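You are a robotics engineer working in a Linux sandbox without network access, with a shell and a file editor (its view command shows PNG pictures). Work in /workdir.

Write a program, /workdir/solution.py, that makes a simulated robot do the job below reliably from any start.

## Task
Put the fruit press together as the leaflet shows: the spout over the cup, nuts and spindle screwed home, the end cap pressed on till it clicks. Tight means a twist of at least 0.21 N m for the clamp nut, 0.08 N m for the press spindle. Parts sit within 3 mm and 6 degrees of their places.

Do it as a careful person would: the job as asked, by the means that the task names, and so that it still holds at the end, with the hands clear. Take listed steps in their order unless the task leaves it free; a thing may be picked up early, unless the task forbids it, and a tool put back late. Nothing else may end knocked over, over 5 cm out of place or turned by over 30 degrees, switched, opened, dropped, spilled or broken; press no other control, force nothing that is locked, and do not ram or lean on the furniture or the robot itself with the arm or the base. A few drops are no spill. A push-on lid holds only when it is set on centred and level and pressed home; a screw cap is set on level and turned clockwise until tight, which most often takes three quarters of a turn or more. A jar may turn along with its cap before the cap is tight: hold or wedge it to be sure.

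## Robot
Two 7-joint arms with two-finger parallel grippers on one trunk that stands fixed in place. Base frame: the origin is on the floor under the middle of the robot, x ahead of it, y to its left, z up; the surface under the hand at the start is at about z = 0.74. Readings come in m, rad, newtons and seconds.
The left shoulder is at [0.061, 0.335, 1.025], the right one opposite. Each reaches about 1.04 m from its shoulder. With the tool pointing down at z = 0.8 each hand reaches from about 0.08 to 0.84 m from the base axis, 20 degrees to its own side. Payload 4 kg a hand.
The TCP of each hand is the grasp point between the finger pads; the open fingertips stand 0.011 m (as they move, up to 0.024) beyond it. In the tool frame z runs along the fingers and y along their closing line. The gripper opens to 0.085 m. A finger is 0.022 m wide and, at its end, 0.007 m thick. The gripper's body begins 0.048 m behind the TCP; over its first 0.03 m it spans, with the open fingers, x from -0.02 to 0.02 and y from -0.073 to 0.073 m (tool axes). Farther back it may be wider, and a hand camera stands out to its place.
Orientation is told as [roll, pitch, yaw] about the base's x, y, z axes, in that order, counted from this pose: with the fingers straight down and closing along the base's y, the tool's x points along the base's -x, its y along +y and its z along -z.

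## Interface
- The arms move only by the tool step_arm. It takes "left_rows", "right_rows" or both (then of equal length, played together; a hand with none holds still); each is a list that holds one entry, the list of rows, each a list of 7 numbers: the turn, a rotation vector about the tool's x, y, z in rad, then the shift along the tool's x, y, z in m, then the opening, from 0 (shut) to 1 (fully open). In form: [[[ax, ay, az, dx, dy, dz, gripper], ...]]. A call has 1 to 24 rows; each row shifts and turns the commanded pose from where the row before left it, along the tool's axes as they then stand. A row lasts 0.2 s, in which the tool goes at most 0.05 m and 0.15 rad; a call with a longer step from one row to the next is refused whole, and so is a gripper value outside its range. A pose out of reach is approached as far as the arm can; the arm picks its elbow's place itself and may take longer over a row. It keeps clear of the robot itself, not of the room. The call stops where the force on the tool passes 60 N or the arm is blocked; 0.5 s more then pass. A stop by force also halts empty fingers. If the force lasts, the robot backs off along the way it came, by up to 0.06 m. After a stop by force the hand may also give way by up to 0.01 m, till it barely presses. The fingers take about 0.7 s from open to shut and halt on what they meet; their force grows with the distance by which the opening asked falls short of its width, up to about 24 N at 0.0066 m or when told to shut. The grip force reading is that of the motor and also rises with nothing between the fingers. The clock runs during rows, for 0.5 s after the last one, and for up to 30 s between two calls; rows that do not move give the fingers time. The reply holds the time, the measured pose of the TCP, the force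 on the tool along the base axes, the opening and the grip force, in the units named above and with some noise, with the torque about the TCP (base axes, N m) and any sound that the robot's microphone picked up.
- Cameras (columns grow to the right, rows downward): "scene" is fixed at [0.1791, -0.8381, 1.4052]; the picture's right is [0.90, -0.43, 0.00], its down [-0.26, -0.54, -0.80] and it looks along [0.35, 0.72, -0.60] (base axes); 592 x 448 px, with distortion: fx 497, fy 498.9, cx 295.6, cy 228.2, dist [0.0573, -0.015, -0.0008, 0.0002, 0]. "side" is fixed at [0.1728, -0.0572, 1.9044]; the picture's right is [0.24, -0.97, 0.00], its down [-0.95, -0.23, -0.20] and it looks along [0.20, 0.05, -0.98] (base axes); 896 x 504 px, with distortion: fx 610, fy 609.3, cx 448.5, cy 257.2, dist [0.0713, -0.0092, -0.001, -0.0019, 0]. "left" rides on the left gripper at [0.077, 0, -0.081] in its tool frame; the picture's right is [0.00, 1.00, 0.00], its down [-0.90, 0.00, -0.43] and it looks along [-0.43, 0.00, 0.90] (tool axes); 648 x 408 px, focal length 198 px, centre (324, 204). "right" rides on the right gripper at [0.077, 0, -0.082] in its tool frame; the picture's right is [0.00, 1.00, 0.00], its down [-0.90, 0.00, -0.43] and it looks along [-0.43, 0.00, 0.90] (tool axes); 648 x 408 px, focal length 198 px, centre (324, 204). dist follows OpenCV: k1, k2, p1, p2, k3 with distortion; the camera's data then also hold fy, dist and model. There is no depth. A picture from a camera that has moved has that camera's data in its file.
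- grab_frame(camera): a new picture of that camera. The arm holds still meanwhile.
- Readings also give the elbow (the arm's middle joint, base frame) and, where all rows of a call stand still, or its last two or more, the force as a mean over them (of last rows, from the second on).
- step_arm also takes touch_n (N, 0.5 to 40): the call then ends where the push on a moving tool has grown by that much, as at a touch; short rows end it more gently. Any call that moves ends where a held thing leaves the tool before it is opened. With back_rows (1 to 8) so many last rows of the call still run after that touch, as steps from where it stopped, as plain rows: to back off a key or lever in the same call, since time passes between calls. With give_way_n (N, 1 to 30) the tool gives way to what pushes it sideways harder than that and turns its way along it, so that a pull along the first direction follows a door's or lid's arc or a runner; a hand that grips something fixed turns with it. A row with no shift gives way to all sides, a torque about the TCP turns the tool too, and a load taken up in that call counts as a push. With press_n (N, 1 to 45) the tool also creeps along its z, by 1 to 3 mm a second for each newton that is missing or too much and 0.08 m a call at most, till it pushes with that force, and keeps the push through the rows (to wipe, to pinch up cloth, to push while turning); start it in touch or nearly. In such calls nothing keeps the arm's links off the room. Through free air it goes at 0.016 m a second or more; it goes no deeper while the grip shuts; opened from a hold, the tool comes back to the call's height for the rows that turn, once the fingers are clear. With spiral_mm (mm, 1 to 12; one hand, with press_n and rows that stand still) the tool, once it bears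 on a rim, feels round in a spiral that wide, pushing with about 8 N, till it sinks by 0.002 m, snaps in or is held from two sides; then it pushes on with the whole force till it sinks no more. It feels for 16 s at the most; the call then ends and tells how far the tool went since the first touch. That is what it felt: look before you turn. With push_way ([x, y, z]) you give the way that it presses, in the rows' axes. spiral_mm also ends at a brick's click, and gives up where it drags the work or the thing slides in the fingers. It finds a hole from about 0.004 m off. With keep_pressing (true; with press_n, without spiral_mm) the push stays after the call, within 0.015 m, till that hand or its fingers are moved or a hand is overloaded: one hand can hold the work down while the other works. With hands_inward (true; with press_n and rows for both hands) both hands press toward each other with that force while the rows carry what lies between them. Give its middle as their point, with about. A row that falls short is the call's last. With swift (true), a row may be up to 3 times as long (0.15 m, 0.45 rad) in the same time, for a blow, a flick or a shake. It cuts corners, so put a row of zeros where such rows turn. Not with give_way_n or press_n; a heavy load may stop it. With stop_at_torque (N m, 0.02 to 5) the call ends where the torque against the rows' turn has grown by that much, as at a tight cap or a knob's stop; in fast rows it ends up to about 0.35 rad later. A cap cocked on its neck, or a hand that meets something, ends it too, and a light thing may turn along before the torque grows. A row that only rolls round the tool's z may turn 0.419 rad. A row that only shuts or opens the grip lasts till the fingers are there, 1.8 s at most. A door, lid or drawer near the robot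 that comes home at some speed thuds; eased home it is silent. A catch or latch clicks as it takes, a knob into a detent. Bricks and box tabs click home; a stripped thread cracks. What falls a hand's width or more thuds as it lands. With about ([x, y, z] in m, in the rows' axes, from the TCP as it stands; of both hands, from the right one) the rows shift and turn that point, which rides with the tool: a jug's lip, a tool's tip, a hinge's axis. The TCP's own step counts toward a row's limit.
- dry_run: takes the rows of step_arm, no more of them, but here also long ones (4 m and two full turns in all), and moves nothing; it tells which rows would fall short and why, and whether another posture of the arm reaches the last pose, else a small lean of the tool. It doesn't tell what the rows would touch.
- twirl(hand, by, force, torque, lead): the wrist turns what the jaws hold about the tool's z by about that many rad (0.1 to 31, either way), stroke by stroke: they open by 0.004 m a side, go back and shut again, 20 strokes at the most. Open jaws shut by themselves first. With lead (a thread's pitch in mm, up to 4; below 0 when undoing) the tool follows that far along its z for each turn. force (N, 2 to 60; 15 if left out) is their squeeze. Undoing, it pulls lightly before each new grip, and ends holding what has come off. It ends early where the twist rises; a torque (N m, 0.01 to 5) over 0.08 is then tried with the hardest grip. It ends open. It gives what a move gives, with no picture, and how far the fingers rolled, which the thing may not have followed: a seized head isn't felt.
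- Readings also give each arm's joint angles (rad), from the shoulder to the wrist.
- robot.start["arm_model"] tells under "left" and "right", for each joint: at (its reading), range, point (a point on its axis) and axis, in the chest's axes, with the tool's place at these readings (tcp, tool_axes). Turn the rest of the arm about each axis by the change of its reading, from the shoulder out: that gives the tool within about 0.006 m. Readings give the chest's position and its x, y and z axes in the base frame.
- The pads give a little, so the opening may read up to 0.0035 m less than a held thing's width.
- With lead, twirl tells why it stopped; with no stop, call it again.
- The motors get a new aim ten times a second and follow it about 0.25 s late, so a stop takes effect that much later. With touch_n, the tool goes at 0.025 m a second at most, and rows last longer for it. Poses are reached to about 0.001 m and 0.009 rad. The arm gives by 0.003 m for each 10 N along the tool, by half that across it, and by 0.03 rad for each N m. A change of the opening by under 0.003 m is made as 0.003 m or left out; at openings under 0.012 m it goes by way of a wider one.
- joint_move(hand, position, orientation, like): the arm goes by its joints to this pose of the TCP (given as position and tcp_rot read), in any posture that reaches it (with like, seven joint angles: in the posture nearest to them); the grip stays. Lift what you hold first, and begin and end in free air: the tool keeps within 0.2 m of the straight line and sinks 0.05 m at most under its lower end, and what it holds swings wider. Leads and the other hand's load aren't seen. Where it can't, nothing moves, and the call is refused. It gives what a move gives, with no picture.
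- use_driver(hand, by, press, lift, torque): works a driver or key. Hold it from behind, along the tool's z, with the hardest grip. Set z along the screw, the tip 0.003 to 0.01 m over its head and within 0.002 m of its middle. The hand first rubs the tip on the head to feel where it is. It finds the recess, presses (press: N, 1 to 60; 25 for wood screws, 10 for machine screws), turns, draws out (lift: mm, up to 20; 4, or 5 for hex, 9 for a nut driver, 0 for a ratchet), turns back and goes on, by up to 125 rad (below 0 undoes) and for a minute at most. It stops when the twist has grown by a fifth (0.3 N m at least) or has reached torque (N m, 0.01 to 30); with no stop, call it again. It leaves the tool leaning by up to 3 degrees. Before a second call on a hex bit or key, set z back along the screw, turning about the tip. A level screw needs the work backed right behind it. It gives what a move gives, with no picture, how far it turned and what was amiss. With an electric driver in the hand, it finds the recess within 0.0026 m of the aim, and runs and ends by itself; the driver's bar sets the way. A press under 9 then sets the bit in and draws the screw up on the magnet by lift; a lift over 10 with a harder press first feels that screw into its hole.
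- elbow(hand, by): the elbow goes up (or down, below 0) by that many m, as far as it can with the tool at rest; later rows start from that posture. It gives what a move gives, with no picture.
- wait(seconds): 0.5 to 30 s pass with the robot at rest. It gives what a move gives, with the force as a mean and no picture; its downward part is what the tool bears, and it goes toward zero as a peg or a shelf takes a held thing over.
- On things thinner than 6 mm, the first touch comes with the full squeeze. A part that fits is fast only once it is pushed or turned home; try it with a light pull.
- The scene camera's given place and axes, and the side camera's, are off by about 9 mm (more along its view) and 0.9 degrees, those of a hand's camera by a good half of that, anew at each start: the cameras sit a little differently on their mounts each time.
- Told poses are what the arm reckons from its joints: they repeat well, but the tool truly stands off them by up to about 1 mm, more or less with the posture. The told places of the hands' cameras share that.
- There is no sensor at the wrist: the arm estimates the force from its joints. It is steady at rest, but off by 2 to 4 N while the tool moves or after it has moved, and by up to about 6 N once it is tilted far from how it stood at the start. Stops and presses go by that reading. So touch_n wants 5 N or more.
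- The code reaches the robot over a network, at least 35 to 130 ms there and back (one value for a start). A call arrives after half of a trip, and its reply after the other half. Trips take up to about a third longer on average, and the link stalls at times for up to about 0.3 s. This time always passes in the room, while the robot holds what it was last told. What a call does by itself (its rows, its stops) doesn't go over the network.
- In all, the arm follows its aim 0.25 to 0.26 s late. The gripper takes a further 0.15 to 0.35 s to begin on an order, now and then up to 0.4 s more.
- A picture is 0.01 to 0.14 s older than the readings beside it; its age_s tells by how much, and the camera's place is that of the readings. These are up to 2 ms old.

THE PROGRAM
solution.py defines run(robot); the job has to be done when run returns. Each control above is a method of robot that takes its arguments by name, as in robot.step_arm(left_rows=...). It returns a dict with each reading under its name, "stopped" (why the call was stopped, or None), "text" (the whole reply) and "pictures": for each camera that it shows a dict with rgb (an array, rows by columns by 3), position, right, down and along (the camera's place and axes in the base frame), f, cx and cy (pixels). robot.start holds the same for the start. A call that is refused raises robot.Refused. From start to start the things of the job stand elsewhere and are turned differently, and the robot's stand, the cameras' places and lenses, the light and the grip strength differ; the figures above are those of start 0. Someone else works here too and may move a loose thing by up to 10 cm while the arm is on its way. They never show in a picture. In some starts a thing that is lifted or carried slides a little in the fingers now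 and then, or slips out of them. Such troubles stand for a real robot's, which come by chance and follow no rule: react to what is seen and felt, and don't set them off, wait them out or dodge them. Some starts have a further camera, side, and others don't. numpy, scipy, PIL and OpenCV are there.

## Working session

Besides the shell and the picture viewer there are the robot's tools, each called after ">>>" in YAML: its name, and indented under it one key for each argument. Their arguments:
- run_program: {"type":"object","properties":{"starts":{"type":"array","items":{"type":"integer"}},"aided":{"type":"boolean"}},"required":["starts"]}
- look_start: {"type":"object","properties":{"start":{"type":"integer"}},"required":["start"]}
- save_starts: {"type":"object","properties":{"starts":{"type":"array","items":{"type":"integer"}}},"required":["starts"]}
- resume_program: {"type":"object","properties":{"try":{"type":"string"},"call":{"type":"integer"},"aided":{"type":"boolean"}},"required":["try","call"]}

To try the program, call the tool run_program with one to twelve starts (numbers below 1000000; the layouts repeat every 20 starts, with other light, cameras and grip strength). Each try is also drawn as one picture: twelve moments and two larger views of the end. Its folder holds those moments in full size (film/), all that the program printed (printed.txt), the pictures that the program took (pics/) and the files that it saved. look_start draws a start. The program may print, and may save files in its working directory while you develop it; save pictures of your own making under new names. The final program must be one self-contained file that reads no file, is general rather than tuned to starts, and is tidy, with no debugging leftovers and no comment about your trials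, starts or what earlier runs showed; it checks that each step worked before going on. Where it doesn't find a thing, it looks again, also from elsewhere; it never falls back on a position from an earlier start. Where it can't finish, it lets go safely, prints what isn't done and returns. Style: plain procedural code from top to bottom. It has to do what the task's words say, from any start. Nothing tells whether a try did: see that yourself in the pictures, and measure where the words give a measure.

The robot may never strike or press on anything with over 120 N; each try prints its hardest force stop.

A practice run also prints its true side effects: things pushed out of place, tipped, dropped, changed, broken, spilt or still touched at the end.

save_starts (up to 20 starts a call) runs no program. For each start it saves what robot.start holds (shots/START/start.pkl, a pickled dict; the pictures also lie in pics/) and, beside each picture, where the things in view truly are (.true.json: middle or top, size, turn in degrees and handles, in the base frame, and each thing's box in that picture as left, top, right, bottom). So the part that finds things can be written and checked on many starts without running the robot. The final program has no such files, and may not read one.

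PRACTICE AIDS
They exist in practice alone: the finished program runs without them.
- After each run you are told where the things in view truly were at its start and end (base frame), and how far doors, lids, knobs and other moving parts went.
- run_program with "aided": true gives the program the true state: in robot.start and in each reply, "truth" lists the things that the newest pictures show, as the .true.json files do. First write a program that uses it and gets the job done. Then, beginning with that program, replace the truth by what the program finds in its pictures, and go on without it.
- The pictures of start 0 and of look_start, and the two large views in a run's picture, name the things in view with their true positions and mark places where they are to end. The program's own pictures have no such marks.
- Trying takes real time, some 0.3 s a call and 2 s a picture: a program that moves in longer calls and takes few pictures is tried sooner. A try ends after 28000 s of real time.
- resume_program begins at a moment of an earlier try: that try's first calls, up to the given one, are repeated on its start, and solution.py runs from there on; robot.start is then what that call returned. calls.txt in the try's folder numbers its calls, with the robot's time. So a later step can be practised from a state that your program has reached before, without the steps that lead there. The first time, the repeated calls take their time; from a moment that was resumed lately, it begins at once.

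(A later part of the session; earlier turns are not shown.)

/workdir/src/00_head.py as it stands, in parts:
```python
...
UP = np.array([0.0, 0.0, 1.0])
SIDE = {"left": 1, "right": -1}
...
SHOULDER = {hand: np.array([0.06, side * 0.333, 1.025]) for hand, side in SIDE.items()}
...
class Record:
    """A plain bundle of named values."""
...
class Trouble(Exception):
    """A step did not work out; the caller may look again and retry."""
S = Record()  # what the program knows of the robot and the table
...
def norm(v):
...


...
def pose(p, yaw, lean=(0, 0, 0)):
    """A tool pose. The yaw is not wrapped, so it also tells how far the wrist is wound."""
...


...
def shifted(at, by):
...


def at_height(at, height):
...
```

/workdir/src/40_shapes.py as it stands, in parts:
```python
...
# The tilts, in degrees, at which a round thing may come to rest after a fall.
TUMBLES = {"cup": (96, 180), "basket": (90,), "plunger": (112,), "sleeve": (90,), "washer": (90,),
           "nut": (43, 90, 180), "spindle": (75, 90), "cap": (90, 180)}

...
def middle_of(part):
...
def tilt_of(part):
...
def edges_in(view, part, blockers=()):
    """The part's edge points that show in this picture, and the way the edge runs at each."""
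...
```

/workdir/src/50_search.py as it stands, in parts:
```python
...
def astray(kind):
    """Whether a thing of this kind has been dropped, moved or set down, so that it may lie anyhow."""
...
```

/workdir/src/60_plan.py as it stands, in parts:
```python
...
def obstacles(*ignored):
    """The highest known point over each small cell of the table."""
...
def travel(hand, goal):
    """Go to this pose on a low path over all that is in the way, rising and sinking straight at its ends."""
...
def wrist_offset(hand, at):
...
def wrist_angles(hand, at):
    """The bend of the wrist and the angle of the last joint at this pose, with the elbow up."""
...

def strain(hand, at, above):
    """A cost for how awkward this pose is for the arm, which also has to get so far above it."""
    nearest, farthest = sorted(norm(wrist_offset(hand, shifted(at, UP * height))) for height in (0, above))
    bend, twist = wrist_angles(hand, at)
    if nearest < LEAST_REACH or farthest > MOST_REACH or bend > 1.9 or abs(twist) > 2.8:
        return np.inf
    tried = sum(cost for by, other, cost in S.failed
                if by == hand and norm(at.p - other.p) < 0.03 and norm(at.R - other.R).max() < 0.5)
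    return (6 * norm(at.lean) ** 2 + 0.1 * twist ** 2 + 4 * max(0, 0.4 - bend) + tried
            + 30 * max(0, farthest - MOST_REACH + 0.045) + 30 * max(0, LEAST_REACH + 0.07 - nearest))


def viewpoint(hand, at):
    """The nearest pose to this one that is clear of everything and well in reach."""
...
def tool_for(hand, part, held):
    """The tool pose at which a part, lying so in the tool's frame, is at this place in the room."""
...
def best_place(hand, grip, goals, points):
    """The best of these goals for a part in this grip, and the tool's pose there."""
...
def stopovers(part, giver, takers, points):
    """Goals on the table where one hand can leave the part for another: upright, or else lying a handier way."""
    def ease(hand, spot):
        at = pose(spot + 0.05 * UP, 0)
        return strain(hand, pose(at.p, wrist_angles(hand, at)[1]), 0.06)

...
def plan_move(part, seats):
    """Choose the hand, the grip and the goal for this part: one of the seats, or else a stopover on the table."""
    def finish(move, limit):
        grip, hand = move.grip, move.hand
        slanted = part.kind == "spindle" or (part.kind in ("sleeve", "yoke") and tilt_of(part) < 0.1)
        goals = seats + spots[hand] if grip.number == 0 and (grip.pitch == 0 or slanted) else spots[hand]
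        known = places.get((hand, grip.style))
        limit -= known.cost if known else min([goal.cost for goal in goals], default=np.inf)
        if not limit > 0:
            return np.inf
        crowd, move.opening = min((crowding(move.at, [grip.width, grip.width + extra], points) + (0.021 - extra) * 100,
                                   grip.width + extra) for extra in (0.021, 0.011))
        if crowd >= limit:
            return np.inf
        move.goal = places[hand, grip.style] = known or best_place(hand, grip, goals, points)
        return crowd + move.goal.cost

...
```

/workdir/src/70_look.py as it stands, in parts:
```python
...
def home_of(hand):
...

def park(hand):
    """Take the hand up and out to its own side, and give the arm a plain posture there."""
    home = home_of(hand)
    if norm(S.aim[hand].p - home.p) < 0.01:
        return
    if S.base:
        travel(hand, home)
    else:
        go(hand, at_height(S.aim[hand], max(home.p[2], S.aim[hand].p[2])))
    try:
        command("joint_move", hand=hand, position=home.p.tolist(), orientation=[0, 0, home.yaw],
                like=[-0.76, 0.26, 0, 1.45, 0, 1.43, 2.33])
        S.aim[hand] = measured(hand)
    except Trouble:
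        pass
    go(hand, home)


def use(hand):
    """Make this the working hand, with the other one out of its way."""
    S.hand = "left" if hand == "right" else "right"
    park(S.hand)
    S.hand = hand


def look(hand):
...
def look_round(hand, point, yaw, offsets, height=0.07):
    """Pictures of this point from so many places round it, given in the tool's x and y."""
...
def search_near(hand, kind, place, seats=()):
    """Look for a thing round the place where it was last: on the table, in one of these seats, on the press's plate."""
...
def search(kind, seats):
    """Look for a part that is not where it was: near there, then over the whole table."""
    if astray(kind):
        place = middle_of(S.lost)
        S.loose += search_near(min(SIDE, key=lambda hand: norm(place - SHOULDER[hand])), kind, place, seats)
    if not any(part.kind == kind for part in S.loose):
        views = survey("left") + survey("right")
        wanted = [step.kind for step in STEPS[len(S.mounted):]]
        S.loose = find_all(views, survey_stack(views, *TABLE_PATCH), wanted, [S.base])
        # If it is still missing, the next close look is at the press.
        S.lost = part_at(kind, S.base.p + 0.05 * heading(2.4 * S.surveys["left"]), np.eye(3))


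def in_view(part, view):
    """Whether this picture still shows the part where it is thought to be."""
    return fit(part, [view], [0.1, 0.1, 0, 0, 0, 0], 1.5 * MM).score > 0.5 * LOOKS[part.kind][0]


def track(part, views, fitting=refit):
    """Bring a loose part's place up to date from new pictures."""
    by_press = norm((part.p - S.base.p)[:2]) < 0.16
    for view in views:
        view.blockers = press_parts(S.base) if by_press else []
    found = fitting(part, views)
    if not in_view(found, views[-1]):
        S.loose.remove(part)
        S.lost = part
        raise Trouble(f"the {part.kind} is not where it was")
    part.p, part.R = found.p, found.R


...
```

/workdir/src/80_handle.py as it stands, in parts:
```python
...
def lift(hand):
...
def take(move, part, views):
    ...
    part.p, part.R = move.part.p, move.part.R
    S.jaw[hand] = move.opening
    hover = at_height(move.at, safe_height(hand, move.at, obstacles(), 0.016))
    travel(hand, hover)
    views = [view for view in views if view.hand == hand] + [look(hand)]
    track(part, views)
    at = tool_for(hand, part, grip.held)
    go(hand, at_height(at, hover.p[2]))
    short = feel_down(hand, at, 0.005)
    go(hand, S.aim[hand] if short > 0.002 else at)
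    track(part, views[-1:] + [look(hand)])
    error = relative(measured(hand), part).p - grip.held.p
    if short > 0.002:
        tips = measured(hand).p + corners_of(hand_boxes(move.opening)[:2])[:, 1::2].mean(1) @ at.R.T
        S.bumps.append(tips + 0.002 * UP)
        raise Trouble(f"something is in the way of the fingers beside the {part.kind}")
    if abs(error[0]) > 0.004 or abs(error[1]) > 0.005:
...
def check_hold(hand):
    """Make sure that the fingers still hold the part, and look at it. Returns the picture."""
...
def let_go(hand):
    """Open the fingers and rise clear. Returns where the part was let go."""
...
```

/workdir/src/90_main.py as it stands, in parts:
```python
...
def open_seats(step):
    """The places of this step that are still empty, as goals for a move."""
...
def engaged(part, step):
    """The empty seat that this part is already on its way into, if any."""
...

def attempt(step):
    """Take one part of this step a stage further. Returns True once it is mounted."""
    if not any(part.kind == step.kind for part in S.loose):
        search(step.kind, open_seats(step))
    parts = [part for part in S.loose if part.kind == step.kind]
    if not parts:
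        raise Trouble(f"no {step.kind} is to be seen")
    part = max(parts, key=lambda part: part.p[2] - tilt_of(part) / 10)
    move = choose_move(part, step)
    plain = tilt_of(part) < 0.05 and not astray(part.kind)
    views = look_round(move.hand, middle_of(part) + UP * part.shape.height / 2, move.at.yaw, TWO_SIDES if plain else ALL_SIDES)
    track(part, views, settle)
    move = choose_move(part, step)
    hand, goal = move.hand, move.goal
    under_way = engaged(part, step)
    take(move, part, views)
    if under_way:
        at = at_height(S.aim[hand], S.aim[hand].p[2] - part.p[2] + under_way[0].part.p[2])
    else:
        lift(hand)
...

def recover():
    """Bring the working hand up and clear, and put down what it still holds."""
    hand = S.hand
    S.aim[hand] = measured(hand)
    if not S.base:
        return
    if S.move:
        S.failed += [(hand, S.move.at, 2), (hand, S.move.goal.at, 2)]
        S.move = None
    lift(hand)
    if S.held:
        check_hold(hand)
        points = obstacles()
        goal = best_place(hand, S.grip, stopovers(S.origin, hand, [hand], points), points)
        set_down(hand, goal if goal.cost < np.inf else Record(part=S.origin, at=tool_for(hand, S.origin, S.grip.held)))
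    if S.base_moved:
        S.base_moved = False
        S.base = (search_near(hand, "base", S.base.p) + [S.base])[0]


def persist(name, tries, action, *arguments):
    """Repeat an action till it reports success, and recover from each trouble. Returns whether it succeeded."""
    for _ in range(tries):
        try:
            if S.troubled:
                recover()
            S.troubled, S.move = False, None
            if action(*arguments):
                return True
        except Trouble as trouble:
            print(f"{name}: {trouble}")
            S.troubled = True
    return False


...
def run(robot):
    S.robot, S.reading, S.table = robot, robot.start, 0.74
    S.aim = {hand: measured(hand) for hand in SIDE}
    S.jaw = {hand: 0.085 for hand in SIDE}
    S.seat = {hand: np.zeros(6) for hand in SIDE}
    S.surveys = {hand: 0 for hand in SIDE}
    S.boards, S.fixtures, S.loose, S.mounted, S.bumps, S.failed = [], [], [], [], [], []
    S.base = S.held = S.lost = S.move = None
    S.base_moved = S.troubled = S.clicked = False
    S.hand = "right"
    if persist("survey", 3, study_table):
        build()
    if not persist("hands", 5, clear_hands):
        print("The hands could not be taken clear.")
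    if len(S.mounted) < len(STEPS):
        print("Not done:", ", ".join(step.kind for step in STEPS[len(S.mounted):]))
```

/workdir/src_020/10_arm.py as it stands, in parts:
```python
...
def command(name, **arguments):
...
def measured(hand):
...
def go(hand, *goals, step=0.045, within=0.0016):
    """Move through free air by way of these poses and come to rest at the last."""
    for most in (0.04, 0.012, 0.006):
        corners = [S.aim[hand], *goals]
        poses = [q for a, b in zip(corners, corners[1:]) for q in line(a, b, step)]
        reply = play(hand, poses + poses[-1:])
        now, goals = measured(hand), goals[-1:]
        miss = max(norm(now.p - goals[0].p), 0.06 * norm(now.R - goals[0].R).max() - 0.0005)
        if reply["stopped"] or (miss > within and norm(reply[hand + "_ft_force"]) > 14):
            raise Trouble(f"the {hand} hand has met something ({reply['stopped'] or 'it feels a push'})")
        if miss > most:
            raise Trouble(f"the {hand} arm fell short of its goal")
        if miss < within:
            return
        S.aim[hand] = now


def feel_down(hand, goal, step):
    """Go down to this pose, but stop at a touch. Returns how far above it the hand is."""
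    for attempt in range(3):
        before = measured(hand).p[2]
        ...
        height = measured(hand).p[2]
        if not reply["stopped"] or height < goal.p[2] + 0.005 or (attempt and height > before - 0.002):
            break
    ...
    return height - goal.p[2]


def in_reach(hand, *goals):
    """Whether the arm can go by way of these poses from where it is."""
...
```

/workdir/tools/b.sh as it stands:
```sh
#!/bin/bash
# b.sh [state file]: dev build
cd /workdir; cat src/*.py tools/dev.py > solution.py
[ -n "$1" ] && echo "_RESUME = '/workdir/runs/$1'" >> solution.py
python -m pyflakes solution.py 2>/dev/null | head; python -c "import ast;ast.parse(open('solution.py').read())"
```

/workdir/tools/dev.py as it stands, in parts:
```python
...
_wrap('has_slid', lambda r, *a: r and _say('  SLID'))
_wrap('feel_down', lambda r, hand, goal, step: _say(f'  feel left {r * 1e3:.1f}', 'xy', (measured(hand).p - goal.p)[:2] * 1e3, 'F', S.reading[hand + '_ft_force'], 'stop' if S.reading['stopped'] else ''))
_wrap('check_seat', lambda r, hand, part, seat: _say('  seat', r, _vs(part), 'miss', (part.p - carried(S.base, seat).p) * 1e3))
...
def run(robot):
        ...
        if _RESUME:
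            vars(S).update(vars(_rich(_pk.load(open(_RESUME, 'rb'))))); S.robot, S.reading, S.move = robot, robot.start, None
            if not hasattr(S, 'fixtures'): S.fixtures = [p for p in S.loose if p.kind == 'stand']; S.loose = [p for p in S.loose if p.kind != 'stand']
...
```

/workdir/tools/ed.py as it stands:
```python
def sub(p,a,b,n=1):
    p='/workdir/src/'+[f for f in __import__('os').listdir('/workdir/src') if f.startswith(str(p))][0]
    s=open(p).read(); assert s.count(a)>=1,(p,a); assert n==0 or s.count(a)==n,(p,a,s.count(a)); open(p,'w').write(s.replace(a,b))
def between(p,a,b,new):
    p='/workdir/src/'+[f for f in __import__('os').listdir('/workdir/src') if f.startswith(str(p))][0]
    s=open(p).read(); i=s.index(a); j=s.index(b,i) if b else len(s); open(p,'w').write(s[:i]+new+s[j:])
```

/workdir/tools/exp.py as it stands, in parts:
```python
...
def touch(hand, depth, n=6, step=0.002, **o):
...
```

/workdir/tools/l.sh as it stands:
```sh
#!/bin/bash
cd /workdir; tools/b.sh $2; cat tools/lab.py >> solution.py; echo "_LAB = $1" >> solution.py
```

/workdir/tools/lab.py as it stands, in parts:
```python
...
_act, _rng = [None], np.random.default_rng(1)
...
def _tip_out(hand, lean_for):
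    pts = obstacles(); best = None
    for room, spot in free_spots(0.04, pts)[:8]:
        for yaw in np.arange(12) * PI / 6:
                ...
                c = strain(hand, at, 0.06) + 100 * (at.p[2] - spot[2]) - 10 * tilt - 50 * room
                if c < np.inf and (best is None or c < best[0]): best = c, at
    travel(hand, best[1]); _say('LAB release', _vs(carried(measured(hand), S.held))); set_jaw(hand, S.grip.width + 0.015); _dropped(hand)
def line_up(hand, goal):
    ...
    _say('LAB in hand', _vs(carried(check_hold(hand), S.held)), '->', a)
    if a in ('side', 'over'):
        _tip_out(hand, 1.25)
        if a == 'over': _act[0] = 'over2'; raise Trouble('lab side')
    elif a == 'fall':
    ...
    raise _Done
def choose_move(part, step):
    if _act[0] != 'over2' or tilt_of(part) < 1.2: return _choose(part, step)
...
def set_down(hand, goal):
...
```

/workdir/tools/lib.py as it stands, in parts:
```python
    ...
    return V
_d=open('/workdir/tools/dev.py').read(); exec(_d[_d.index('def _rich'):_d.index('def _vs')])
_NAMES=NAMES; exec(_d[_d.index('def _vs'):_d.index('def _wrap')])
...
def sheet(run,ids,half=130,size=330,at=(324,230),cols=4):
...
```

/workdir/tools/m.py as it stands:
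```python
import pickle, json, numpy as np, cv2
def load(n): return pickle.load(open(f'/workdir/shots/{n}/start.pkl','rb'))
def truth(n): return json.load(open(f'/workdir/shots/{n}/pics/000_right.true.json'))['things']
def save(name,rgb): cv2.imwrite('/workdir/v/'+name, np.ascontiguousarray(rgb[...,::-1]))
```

```bash
cd /workdir && cp -r src src_021 && python - <<'E'
exec(open('tools/ed.py').read())
sub(40,'"cup": (96, 180)','"cup": (84, 180)')
sub(40,'"cap": (90, 180)}','"cap": (90,)}')
sub(10,'''        if miss > most:
            raise''','''        if miss > most:
            S.fell_short = True
            raise''')
sub(60,'''        limit -= known.cost if known else min([goal.cost for goal in goals], default=np.inf)
        if not limit > 0:
            return np.inf
''','''        least = known.cost if known else min([goal.cost for goal in goals], default=np.inf)
        if least >= limit:
            return np.inf
''')
sub(60,"if crowd >= limit:","if crowd + least >= limit:")
between(70,'def park(hand):','def use(hand):','''def unfold(hand):
    """From high over the table, go home and give the arm a plain posture there."""
    home = home_of(hand)
    try:
        command("joint_move", hand=hand, position=home.p.tolist(), orientation=[0, 0, home.yaw],
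                like=[-0.76, 0.26, 0, 1.45, 0, 1.43, 2.33])
        S.aim[hand] = measured(hand)
    except Trouble:
        pass
    go(hand, home)


def park(hand):
    """Take the hand up and out to its own side."""
    home = home_of(hand)
    if norm(S.aim[hand].p - home.p) < 0.01:
        return
    if S.base:
        travel(hand, home)
    else:
        go(hand, at_height(S.aim[hand], max(home.p[2], S.aim[hand].p[2])))
    unfold(hand)


''')
between(90,'def choose_move','def attempt','''def reachable(hand, at, above):
    """Whether the arm can come down to this pose from so far above. If not, plans will shun the pose."""
    if in_reach(hand, shifted(at, UP * above), at):
        return True
    S.failed.append((hand, at, 20))
    return False


def choose_move(part, step):
    """Plan the next move of this part, and make sure that the arm can reach both its ends."""
    for _ in range(8):
        move = plan_move(part, engaged(part, step) or open_seats(step))
        if move.cost == np.inf:
            break
        use(move.hand)
        if reachable(move.hand, move.at, 0.06) & reachable(move.hand, move.goal.at, move.goal.above):
            S.move = move
            return move
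    S.bumps, S.failed = [], []
    S.loose.remove(part)
    S.lost = part
    raise Trouble(f"no way to take the {part.kind} was found")


def look_closely(part, step):
    """Pictures of a part from round about, by the hand that is likely to take it."""
    top = middle_of(part) + UP * part.shape.height / 2
    if astray(part.kind):
        hand = nearer_hand(top)
        use(hand)
        return look_round(hand, top, easy_yaw(hand, top), ALL_SIDES)
    move = choose_move(part, step)
    return look_round(move.hand, top, move.at.yaw, TWO_SIDES if tilt_of(part) < 0.05 else ALL_SIDES)


''')
between(90,'    move = choose_move(part, step)\n    plain','    track(part, views, settle)','''    views = look_closely(part, step)
''')
between(90,'def recover():','def persist','''def withdraw(hand):
    """Bring the hand up and clear. A part that is caught is let go; an arm that has fallen short starts anew from home."""
    try:
        lift(hand)
    except Trouble:
        if S.held and not S.fell_short:
            let_go(hand)
    if S.fell_short:
        at = S.aim[hand]
        ways = [viewpoint(hand, pose([at.p[0], at.p[1] + SIDE[hand] * aside, home_of(hand).p[2]], yaw))
                for aside in (0, 0.1, 0.2) for yaw in (at.yaw, easy_yaw(hand, at.p))]
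        go(hand, next((way for way in ways if in_reach(hand, way)), ways[-1]), step=0.02, within=0.04)
        unfold(hand)
        S.fell_short = False


def put_aside(hand):
    """Set the held part down in a free place, or else where it came from."""
    check_hold(hand)
    points = obstacles()
    spots = stopovers(S.origin, hand, [hand], points)
    for _ in range(6):
        goal = best_place(hand, S.grip, spots, points)
        if goal.cost < np.inf and reachable(hand, goal.at, goal.above):
            return set_down(hand, goal)
    set_down(hand, Record(part=S.origin, at=tool_for(hand, S.origin, S.grip.held)))


def recover():
    """After a trouble, get back to a state in which the hand is clear and empty and the press's place is known."""
    hand = S.hand
    S.aim[hand] = measured(hand)
    if not S.base:
        return
    if S.move:
        S.failed += [(hand, S.move.at, 2), (hand, S.move.goal.at, 2)]
        S.move = None
    withdraw(hand)
    if S.held:
        put_aside(hand)
    if S.base_moved:
        S.base_moved = False
        S.base = (search_near(hand, "base", S.base.p) + [S.base])[0]


''')
sub(90,"S.base_moved = S.troubled = S.clicked = False","S.base_moved = S.fell_short = S.troubled = S.clicked = False")
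sub(60,'''def strain(hand, at, above):''','''def easy_yaw(hand, point):
    """The yaw at which the last joint is in the middle of its range, with the hand upright at this point."""
    return wrist_angles(hand, pose(point, 0))[1]


def nearer_hand(point):
    """The hand that gets over this point more easily."""
    return min(SIDE, key=lambda hand: abs(norm(wrist_offset(hand, pose(point, 0))) - 0.45))


def strain(hand, at, above):''')
sub(60,'''        at = pose(spot + 0.05 * UP, 0)
        return strain(hand, pose(at.p, wrist_angles(hand, at)[1]), 0.06)''','''        return strain(hand, pose(spot + 0.05 * UP, easy_yaw(hand, spot + 0.05 * UP)), 0.06)''')
sub(70,"search_near(min(SIDE, key=lambda hand: norm(place - SHOULDER[hand])), kind, place, seats)","search_near(nearer_hand(place), kind, place, seats)")
s=open('tools/lab.py').read()
s=s.replace("if a in ('side', 'over'):","if a in ('side', 'over', 'over2'):").replace("if a == 'over': _act[0]","if a != 'side': _act[0]")
s=s.replace("best = None\n","opts = []\n").replace("if c < np.inf and (best is None or c < best[0]): best = c, at","if c < np.inf: opts.append((c, at))")
s=s.replace("    travel(hand, best[1]);","    best = next(o for o in sorted(opts, key=lambda o: o[0]) if in_reach(hand, shifted(o[1], 0.06 * UP), o[1]))\n    travel(hand, best[1]);")
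open('tools/lab.py','w').write(s)
s=open('tools/dev.py').read()
s=s.replace("S.robot, S.reading, S.move = robot, robot.start, None","S.robot, S.reading, S.move, S.fell_short = robot, robot.start, None, False")
open('tools/dev.py','w').write(s)
E
tools/b.sh; cat tools/lib.py; python tools/brief.py 020_start27 | tail -22 | cut -c1-200
```

```text
import sys, glob, pickle, time, json, os; sys.path.insert(0,'/workdir/tools')
exec(''.join(open(f).read() for f in sorted(glob.glob('/workdir/src/*.py'))))
from sheet import crop, grid, save
from m import truth
np.set_printoptions(suppress=True,linewidth=200,precision=3)
cv2.setNumThreads(1); S.base=S.lost=None; S.fixtures=[]
def survey_file(n): return f"/workdir/runs/{'006' if n<9 else '007'}_start{n}/views.pkl"
def load_views(f,seat=None):
    S.seat=seat or {h:np.zeros(6) for h in SIDE}; S.table=0.74; V=[]
    for d in pickle.load(open(f,'rb')):
        v=make_view(d['hand'],d['picture'],d['position'],d['width']); v.tag=d['tag']; v.n=len(V); V.append(v)
    return V
def survey(n):
    seat,S.cloud=pickle.load(open(f'/workdir/v/cal_{n}.pkl','rb')); return load_views(survey_file(n),seat)
NAMES={'press base':'base','juice cup':'cup','juice tray':'tray','press basket':'basket','strainer disc':'strainer','plunger':'plunger','yoke bar':'yoke','hand wheel':'wheel','spacer sleeve':'sleeve','thick washer':'washer','press spindle':'spindle','end cap':'cap','clamp nut':'nut'}
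def true_parts(n):
    out=[]
    for t in truth(n):
        k=NAMES[t['name']]; R=spin(np.radians(t['yaw'])); c=np.array(t['centre'])+R@[0,{'base':0.03,'tray':0.014}.get(k,0),0]
        p=part_at(k,c-UP*SHAPES[k].height/2,R); p.tilt=t['tilt']; p.mid=c; p.t=t
        if t['tilt']==0: p.p[2]=t['foot_top_z'][0]; p.mid=middle_of(p)
        out.append(p)
    return out
def overlay(v,parts,size=300,half=None,gamma=0.7,text='',dots=True):
    p=parts[0]; m=middle_of(p); uv=project(v,m); half=half or max(p.shape.radius,p.shape.height/2)*1.35*v.f/((m-v.c)@v.C[:,2])+3
    im=crop((v.tone**2*200).clip(0,255).astype(np.uint8),uv,half,size,gamma)
    for q,col in zip(parts,[(255,0,255),(0,255,255),(255,255,0)]*9):
        if dots:
            for x in (project(v,edges_in(v,q)[0])-uv)*size/2/half+size/2: cv2.circle(im,tuple((x*8).round().astype(int)),8,col,-1,cv2.LINE_AA,3)
    cv2.putText(im,text,(3,12),0,0.4,(0,0,255),1); return im
def close_views(V,p,n=99):
    m=middle_of(p); W=[v for v in V if shown(v,m[None])[0]]
    return sorted(W,key=lambda v:norm(v.c-m))[:n]
def old_views():
    S.seat=pickle.load(open('/workdir/v/cal2.pkl','rb')); V=[]
    for f in ('003','004'):
        for d in pickle.load(open(f'/workdir/runs/{f}_start2/pics.pkl','rb')):
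            V.append(make_view(d['hand'],d['pic'],d['pose'][0],0.085))
    return V
_d=open('/workdir/tools/dev.py').read(); exec(_d[_d.index('def _rich'):_d.index('def _vs')])
_NAMES=NAMES; exec(_d[_d.index('def _vs'):_d.index('def _wrap')])
class Run:
    def __init__(s,name): s.L=pickle.load(open(f'/workdir/runs/{name}/views.pkl','rb')); S.table=0.74; s.seat=s.L[-1]['state']['seat']
    def __getitem__(s,i):
        global _truth
        d=s.L[i]; vars(S).update(_rich(d['state'])); S.seat=s.seat; pic=dict(d['picture']); pic['rgb']=cv2.imdecode(pic['rgb'],1); _truth=d['truth']
        v=make_view(d['hand'],pic,d['position'],d['width']); v.n=i; v.tag=d['tag']; v.truth=d['truth']; return v
def sheet(run,ids,half=130,size=330,at=(324,230),cols=4):
    R=Run(run); ims=[]
    for i in ids:
        v=R[i]; im=crop(v.rgb,at,half,size); cv2.putText(im,f"{i} {''.join(v.tag)}",(4,14),0,0.45,(255,255,0),1); ims.append(im)
    save('a.png',grid(ims,min(cols,len(ims))))
[432|74] SLID
[587|103] ## washer: the right hand has met something (stopped in row 13 (right hand): the held thing left the tool)
[590|103] ## washer: the washer has slipped out of the fingers
[671|116] ## washer: no way to take the washer was found
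[687|121] ## washer: no way to take the washer was found
[703|126] ## washer: no way to take the washer was found
[720|131] ## washer: no way to take the washer was found
[735|136] ## washer: no way to take the washer was found
[752|141] ## washer: no way to take the washer was found
[767|146] ## washer: no way to take the washer was found
[784|151] ## washer: no way to take the washer was found
[800|156] ## washer: no way to take the washer was found
[816|161] ## washer: no way to take the washer was found
[832|166] ## washer: no way to take the washer was found
[848|171] ## washer: no way to take the washer was found
[864|176] ## washer: no way to take the washer was found
[881|181] find washer []
[881|181] find washer []
[983|203] find washer []
[983|203] ## washer: no washer is to be seen
[1000|203] ## Not done: washer, nut, nut, spindle, wheel, cap
[1000|203] end
```

```bash
cd /workdir && ls runs/020_start27/*.pkl | tr '\n' ' '; grep "== attempt washer" runs/020_start27/log.txt | head -4; awk '$2>585 && $2<660' runs/020_start27/calls.txt | head -30
```

```text
runs/020_start27/state_152.5.pkl runs/020_start27/state_208.0.pkl runs/020_start27/state_245.1.pkl runs/020_start27/state_300.8.pkl runs/020_start27/state_352.6.pkl runs/020_start27/state_390.1.pkl runs/020_start27/state_455.1.pkl runs/020_start27/state_525.3.pkl runs/020_start27/state_567.3.pkl runs/020_start27/state_591.6.pkl runs/020_start27/state_643.5.pkl runs/020_start27/state_675.5.pkl runs/020_start27/state_692.0.pkl runs/020_start27/state_708.3.pkl runs/020_start27/state_724.2.pkl runs/020_start27/state_740.3.pkl runs/020_start27/state_756.2.pkl runs/020_start27/state_772.3.pkl runs/020_start27/state_788.3.pkl runs/020_start27/state_804.8.pkl runs/020_start27/state_820.8.pkl runs/020_start27/state_83.5.pkl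 runs/020_start27/state_837.1.pkl runs/020_start27/state_853.1.pkl runs/020_start27/state_869.4.pkl runs/020_start27/views.pkl [567|98] == attempt washer t=567.30 real 766
[592|103] == attempt washer t=591.60 real 792
[644|111] == attempt washer t=643.50 real 862
[676|116] == attempt washer t=675.50 real 895
405 587.4 s step_arm
406 588.5 s step_arm
407 589.5 s step_arm
408 590.7 s step_arm
409 591.6 s step_arm
410 597.7 s step_arm
411 598.5 s step_arm
412 600.1 s joint_move
413 601.0 s step_arm
414 601.1 s dry_run
415 601.1 s dry_run
416 606.5 s step_arm
417 608.3 s step_arm
418 608.3 s grab_frame
419 610.4 s step_arm
420 610.4 s grab_frame
421 611.3 s dry_run
422 611.3 s dry_run
423 613.5 s step_arm
424 613.5 s grab_frame
425 614.6 s step_arm
426 616.1 s step_arm
427 617.1 s step_arm
428 618.0 s step_arm
429 618.1 s grab_frame
430 619.9 s step_arm
431 620.0 s grab_frame
432 621.2 s step_arm
433 622.2 s step_arm
434 626.2 s step_arm
```

```bash
cd /workdir && tools/b.sh 020_start27/state_591.6.pkl && echo "del STEPS[10:]" >> solution.py
```

```text
(no output)
```

>>> resume_program:
  try: "020_start27"
  call: 409
  aided: true

```text
start 27: the program ran to its end; ended at 925 s after 276 calls; force stops 0; side effects: none; picture: runs/023_start27/film.png
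truly, at the start (base frame, m): press base middle [0.492, 0.017, 0.837], turned -96.0 degrees; juice cup middle [0.488, -0.392, 0.768], turned 90.0 degrees; juice tray middle [0.506, 0.458, 0.759], turned -150.0 degrees; press basket middle [0.556, 0.233, 0.777], turned -105.0 degrees; strainer disc middle [0.33, 0.258, 0.76], turned 66.0 degrees; plunger middle [0.36, 0.394, 0.785], turned -170.0 degrees; yoke bar middle [0.56, -0.29, 0.758], turned -90.0 degrees; hand wheel middle [0.306, -0.276, 0.756], turned 83.0 degrees; spacer sleeve middle [0.346, -0.055, 0.77], turned 110.0 degrees; thick washer middle [0.346, 0.046, 0.744], turned -32.0 degrees; spacer sleeve middle [0.488, -0.245, 0.78], turned 90.0 degrees; thick washer middle [0.399, -0.249, 0.754], turned 165.0 degrees; press spindle middle [0.461, -0.302, 0.764], turned 15.0 degrees; end cap middle [0.393, -0.292, 0.759], turned 122.0 degrees; clamp nut middle [0.292, 0.025, 0.749], turned 110.0 degrees; clamp nut middle [0.382, -0.457, 0.749], turned 172.0 degrees
truly, at the end (base frame, m): press base middle [0.492, 0.017, 0.837], turned -96.0 degrees; juice cup middle [0.429, 0.023, 0.773], turned 155.0 degrees; juice tray middle [0.508, 0.016, 0.802], turned -97.0 degrees; press basket middle [0.522, 0.014, 0.827], turned -126.0 degrees; strainer disc middle [0.522, 0.015, 0.81], turned 45.0 degrees; plunger middle [0.522, 0.014, 0.839], turned 137.0 degrees; yoke bar middle [0.523, 0.014, 0.903], turned -96.0 degrees; hand wheel middle [0.306, -0.276, 0.756], turned 83.0 degrees; spacer sleeve middle [0.53, 0.097, 0.865], turned 136.0 degrees; thick washer middle [0.346, 0.046, 0.744], turned -32.0 degrees; spacer sleeve middle [0.513, -0.067, 0.865], turned 151.0 degrees; thick washer middle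 [0.528, -0.111, 0.744], turned 8.0 degrees; press spindle middle [0.461, -0.303, 0.764], turned -54.0 degrees; end cap middle [0.393, -0.292, 0.759], turned 122.0 degrees; clamp nut middle [0.292, 0.025, 0.749], turned 110.0 degrees; clamp nut middle [0.382, -0.457, 0.749], turned 172.0 degrees
washer: the washer is not where it was
washer: the washer is not where it was
washer: the washer is not where it was
washer: the washer is not where it was
washer: the washer is not where it was
washer: the washer is not where it was
washer: the washer is not where it was
washer: the washer is not where it was
washer: the washer is not where it was
washer: the washer is not where it was
washer: the washer is not where it was
washer: the washer is not where it was
washer: the washer is not where it was
washer: the washer is not where it was
```

```bash
cd /workdir; head -30 runs/023_start27/log.txt | cut -c1-230; python - <<'E'
exec(open('tools/lib.py').read())
sheet('023_start27',range(0,12),half=160,size=330,at=(324,210))
E
```

```text
[592|-1] == attempt washer t=591.60 real 582
[601|3] ## washer: the washer is not where it was
[604|3] == attempt washer t=603.70 real 595
[615|8]   find washer ['washer@[346.6  45.9 740. ] tilt 0 s0.73 err[ 0.6 -0.1  0. ] T0']
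[625|12] ## washer: the washer is not where it was
[627|12] == attempt washer t=627.40 real 621
[638|17]   find washer ['washer@[346.7  45.9 740. ] tilt 0 s0.72 err[ 0.7 -0.1  0. ] T0']
[649|21] ## washer: the washer is not where it was
[651|21] == attempt washer t=651.10 real 647
[662|26]   find washer ['washer@[346.5  45.8 740. ] tilt 0 s0.73 err[ 0.5 -0.2  0. ] T0']
[673|30] ## washer: the washer is not where it was
[675|30] == attempt washer t=674.90 real 673
[686|35]   find washer ['washer@[346.6  45.8 740. ] tilt 0 s0.73 err[ 0.6 -0.2  0. ] T0']
[696|39] ## washer: the washer is not where it was
[699|39] == attempt washer t=698.70 real 701
[711|44]   find washer ['washer@[346.6  45.8 740. ] tilt 0 s0.73 err[ 0.6 -0.2  0. ] T0']
[721|48] ## washer: the washer is not where it was
[724|48] == attempt washer t=723.50 real 728
[734|53]   find washer ['washer@[346.7  45.8 740. ] tilt 0 s0.73 err[ 0.7 -0.2  0. ] T0']
[745|57] ## washer: the washer is not where it was
[748|57] == attempt washer t=747.70 real 753
[759|62]   find washer ['washer@[346.5  45.8 740. ] tilt 0 s0.73 err[ 0.5 -0.2  0. ] T0']
[769|66] ## washer: the washer is not where it was
[772|66] == attempt washer t=771.70 real 780
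[783|71]   find washer ['washer@[346.4  45.9 740. ] tilt 0 s0.73 err[ 0.4 -0.1  0. ] T0']
[793|75] ## washer: the washer is not where it was
[796|75] == attempt washer t=795.70 real 807
[807|80]   find washer ['washer@[346.6  45.8 740. ] tilt 0 s0.73 err[ 0.6 -0.2  0. ] T0']
[817|84] ## washer: the washer is not where it was
[819|84] == attempt washer t=819.40 real 834
```

View /workdir/v/a.png

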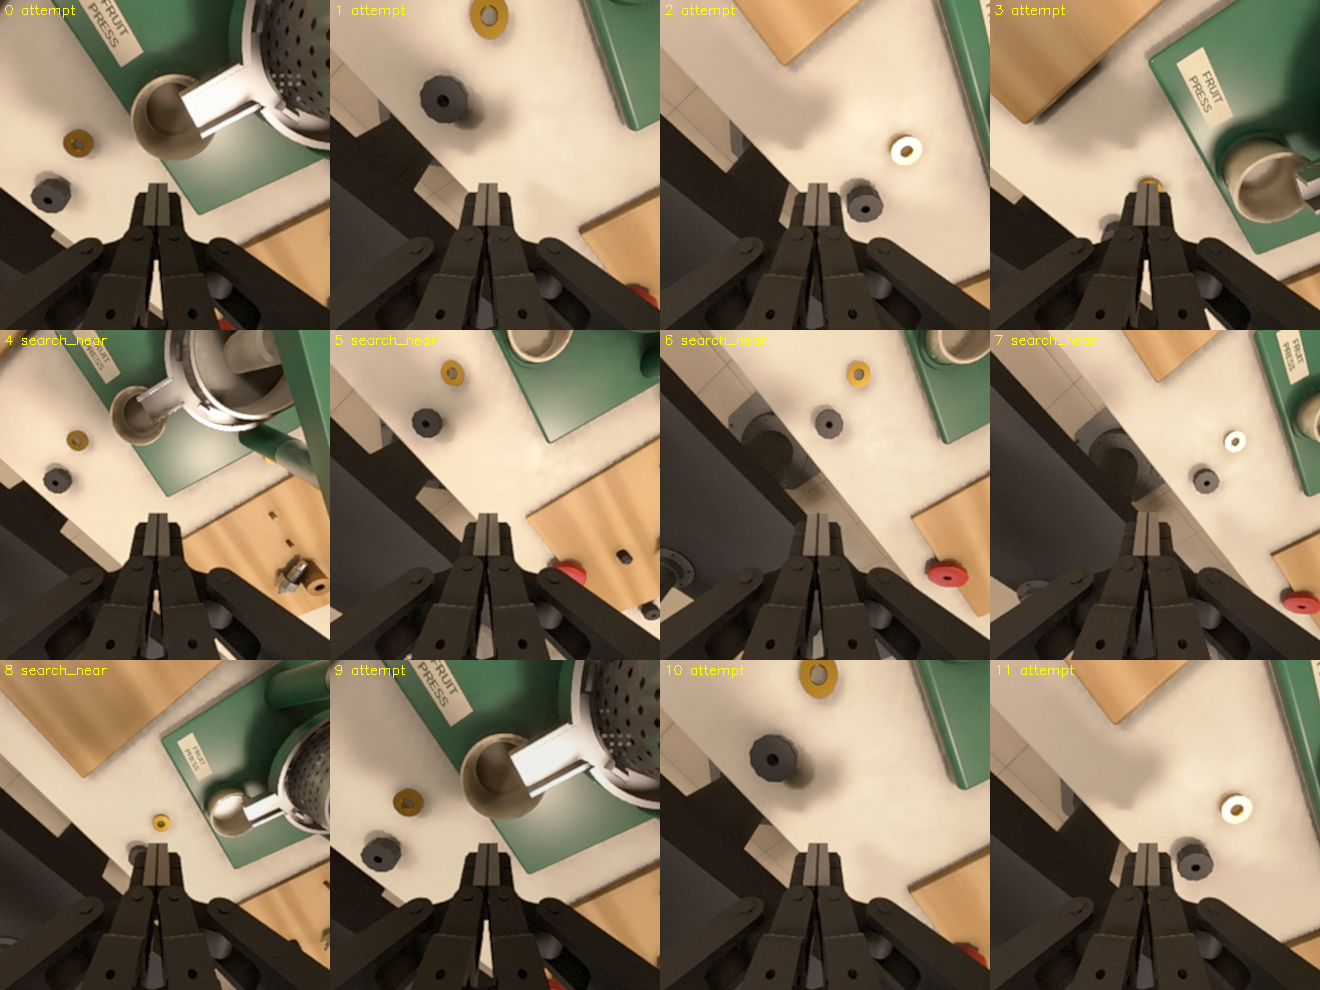

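```bash
cd /workdir && python - <<'E'
exec(open('tools/ed.py').read())
sub(70,'''def in_view(part, view):
    """Whether this picture still shows the part where it is thought to be."""
    return''','''def in_view(part, views):
    """Whether the newest picture that should show the part still has it where it is thought to be."""
    view = next((view for view in views[::-1] if len(edges_in(view, part)[0]) > 15), views[-1])
    return''')
sub(70,"in_view(found, views[-1])","in_view(found, views)")
sub(70,'''    park(S.hand)
    S.hand = hand
''','''    park(S.hand)
    S.hand = hand
    S.jaw[hand] = max(S.jaw[hand], 0.05)
''')
E
grep -n "in_view\|use(" src/*.py; tools/b.sh 020_start27/state_591.6.pkl && echo "del STEPS[10:]" >> solution.py
```

```text
src/70_look.py:41:def use(hand):
src/70_look.py:67:    use(hand)
src/70_look.py:101:    use(hand)
src/70_look.py:129:def in_view(part, views):
src/70_look.py:141:    if not in_view(found, views):
src/90_main.py:63:        use(move.hand)
src/90_main.py:78:        use(hand)
```

>>> resume_program:
  try: "020_start27"
  call: 409
  aided: true

```text
start 27: the program ran to its end; ended at 792 s after 139 calls; force stops 0; side effects: none; picture: runs/024_start27/film.png
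truly, at the start (base frame, m): press base middle [0.492, 0.017, 0.837], turned -96.0 degrees; juice cup middle [0.488, -0.392, 0.768], turned 90.0 degrees; juice tray middle [0.506, 0.458, 0.759], turned -150.0 degrees; press basket middle [0.556, 0.233, 0.777], turned -105.0 degrees; strainer disc middle [0.33, 0.258, 0.76], turned 66.0 degrees; plunger middle [0.36, 0.394, 0.785], turned -170.0 degrees; yoke bar middle [0.56, -0.29, 0.758], turned -90.0 degrees; hand wheel middle [0.306, -0.276, 0.756], turned 83.0 degrees; spacer sleeve middle [0.346, -0.055, 0.77], turned 110.0 degrees; thick washer middle [0.346, 0.046, 0.744], turned -32.0 degrees; spacer sleeve middle [0.488, -0.245, 0.78], turned 90.0 degrees; thick washer middle [0.399, -0.249, 0.754], turned 165.0 degrees; press spindle middle [0.461, -0.302, 0.764], turned 15.0 degrees; end cap middle [0.393, -0.292, 0.759], turned 122.0 degrees; clamp nut middle [0.292, 0.025, 0.749], turned 110.0 degrees; clamp nut middle [0.382, -0.457, 0.749], turned 172.0 degrees
truly, at the end (base frame, m): press base middle [0.492, 0.017, 0.837], turned -96.0 degrees; juice cup middle [0.429, 0.023, 0.773], turned 155.0 degrees; juice tray middle [0.508, 0.016, 0.802], turned -97.0 degrees; press basket middle [0.522, 0.014, 0.827], turned -126.0 degrees; plunger middle [0.522, 0.014, 0.839], turned 137.0 degrees; yoke bar middle [0.523, 0.014, 0.903], turned -96.0 degrees; hand wheel middle [0.306, -0.276, 0.755], turned 83.0 degrees; spacer sleeve middle [0.53, 0.097, 0.865], turned 136.0 degrees; thick washer middle [0.513, -0.068, 0.915], turned -59.0 degrees; spacer sleeve middle [0.513, -0.067, 0.865], turned 151.0 degrees; thick washer middle [0.53, 0.096, 0.915], turned 103.0 degrees; press spindle middle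 [0.461, -0.303, 0.764], turned -54.0 degrees; end cap middle [0.393, -0.292, 0.759], turned 122.0 degrees; clamp nut middle [0.292, 0.025, 0.749], turned 110.0 degrees; clamp nut middle [0.382, -0.457, 0.749], turned 172.0 degrees
washer: something is in the way of the fingers beside the washer
```

```bash
cd /workdir; cut -c1-230 runs/024_start27/log.txt | head -70
```

```text
[592|-1] == attempt washer t=591.60 real 0
[602|3]   track washer@[347.   46.2 740. ] tilt 0 s0.69 err[1.  0.2 0. ] T0 last 0.61
[613|3] plan washer@[347.   46.2 740. ] tilt 0 s0.69 err[1.  0.2 0. ] T0 left seat c0.0 lean0/0 yaw165/144 st0,0,0,0 o21
[622|4]   track washer@[347.4  46.  740. ] tilt 0 s0.69 err[1.4 0.  0. ] T0 last 0.59
[625|4]   feel left 0.2 xy [-0.4  0.3] F [1.0, -2.0, 0.4] 
[626|5]   track washer@[347.2  46.1 740. ] tilt 0 s0.69 err[1.2 0.1 0. ] T0 last 0.55
[628|6]   held washer@[347.2  46.3 740.1] tilt 0 s0.00 err[1.1 0.3 0.1] T0 off [-0.  -0.1  0.1] w22.3
[634|7]   held washer@[514.  -66.8 950.3] tilt 0 s0.00 err[1.  0.2 0.3] T1 off [-0.  -0.1  0.1] w22.3
[634|7]   press base@[522.9  14.5 740. ] tilt 0 s0.67 err[1.  0.6 0.5] T0 dyaw0.5
[639|7]   feel left 4.0 xy [-0.8 -0.3] F [0.4, -0.6, 1.2] stop
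[647|9]   press base@[523.   14.6 740. ] tilt 0 s0.61 err[1.2 0.8 0.5] T0 dyaw0.3
[647|9]   seat True washer@[514.2 -67.3 911.3] tilt 1 s0.00 err[1.2 0.7 0.3] T0 miss [-0.7 -0.3  0.3]
[647|9] ## washer: in place
[647|9] == attempt washer t=646.90 real 60
[673|14]   find washer ['washer@[ 527.9 -110.   740. ] tilt 0 s0.68 err[-0.1  1.   0. ] T180']
[687|18]   track washer@[ 528.4 -110.8  740. ] tilt 0 s0.68 err[0.4 0.2 0. ] T180 last 0.69
[687|18] plan washer@[ 528.4 -110.8  740. ] tilt 0 s0.68 err[0.4 0.2 0. ] T180 right RELAY [ 479.  -210.6  781.9] c23.2 lean17/0 yaw-270/-150 st0,-17,3,0 o21
[695|19]   track washer@[ 528.3 -110.8  740. ] tilt 0 s0.68 err[0.3 0.2 0. ] T180 last 0.64
[704|19]   feel left -1.5 xy [-0.3 -0.6] F [0.9, -0.5, -1.0] 
[705|20]   track washer@[ 527.3 -111.4  740. ] tilt 0 s0.68 err[-0.7 -0.4  0. ] T180 last 0.48
[707|21]   held washer@[ 528.1 -110.7  739.7] tilt 0 s0.00 err[ 0.1  0.3 -0.3] T180 off [-0.8  0.3 -0.5] w23.6
[715|22]   held washer@[ 480.3 -210.4  772.4] tilt 17 s0.00 err[0.3 0.  0.2] T162 off [-0.8  0.3 -0.5] w23.6
[720|22]   feel left 1.7 xy [-0.3  0.1] F [0.8, 0.2, 0.2] stop
[724|22] == attempt washer t=723.90 real 131
[732|26]   track washer@[ 479.2 -210.7  750. ] tilt 0 s0.00 err[ 1.2 -0.7  0. ] T180 last 0.58
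[732|26] plan washer@[ 479.2 -210.7  750. ] tilt 0 s0.00 err[ 1.2 -0.7  0. ] T180 right seat c0.5 lean0/0 yaw-165/-141 st0,0,0,0 o21
[735|27]   track washer@[ 479.1 -210.7  750. ] tilt 0 s0.00 err[ 1.1 -0.7  0. ] T180 last 0.55
[738|27]   feel left 4.3 xy [-0.3  0.1] F [-0.3, 0.6, 0.9] stop
[739|28]   track washer@[ 478.9 -210.7  750. ] tilt 0 s0.00 err[ 0.9 -0.7  0. ] T180 last 0.52
[739|28] ## washer: something is in the way of the fingers beside the washer
[741|28] == attempt washer t=741.10 real 148
[750|32]   track washer@[ 479.  -210.8  750. ] tilt 0 s0.00 err[ 1.  -0.8  0. ] T180 last 0.61
[750|32] plan washer@[ 479.  -210.8  750. ] tilt 0 s0.00 err[ 1.  -0.8  0. ] T180 right seat c0.7 lean0/0 yaw-90/-111 st0,0,0,0 o21
[754|33]   track washer@[ 479.  -210.6  750. ] tilt 0 s0.00 err[ 1.  -0.6  0. ] T180 last 0.58
[757|33]   feel left 0.2 xy [-0.2 -0. ] F [-0.4, 0.4, 0.4] 
[758|34]   track washer@[ 478.9 -209.9  750. ] tilt 0 s0.00 err[0.9 0.1 0. ] T180 last 0.59
[759|35]   held washer@[ 479.8 -209.7  750.2] tilt 0 s0.00 err[0.7 0.3 0.2] T180 off [0.9 0.8 0.1] w24.0
[766|36]   held washer@[531.3  96.  949.5] tilt 0 s0.00 err[1.3 0.  0.5] T179 off [0.9 0.8 0.1] w23.6
[766|36]   press base@[522.8  13.8 740. ] tilt 0 s0.59 err[ 1.  -0.   0.5] T0 dyaw0.3
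[774|36]   feel left 4.3 xy [0.2 0.6] F [0.1, 1.2, 0.7] stop
[781|38]   press base@[522.6  14.3 740. ] tilt 0 s0.60 err[0.8 0.5 0.5] T0 dyaw0.5
[781|38]   seat True washer@[531.   96.2 911.9] tilt 1 s0.00 err[1.  0.3 0.9] T180 miss [0.5 0.3 0.9]
[781|38] ## washer: in place
[792|38] end
```

```bash
cd /workdir && python - <<'E'
exec(open('tools/ed.py').read())
sub(10,'''def feel_down(hand, goal, step):
    """Go down to this pose, but stop at a touch. Returns how far above it the hand is."""''','''def feel_down(hand, goal, step, near=0.005):
    """Go down to this pose, but stop at a touch; one that is not near it is tried again. Returns the height left."""''')
sub(10,"height < goal.p[2] + 0.005","height < goal.p[2] + near")
sub(80,"short = feel_down(hand, at, 0.005)","short = feel_down(hand, at, 0.005, near=0.002)")
s=open('tools/dev.py').read()
s=s.replace("lambda r, hand, goal, step:","lambda r, hand, goal, step, **k:")
open('tools/dev.py','w').write(s)
E
tools/b.sh
```

```text
(no output)
```

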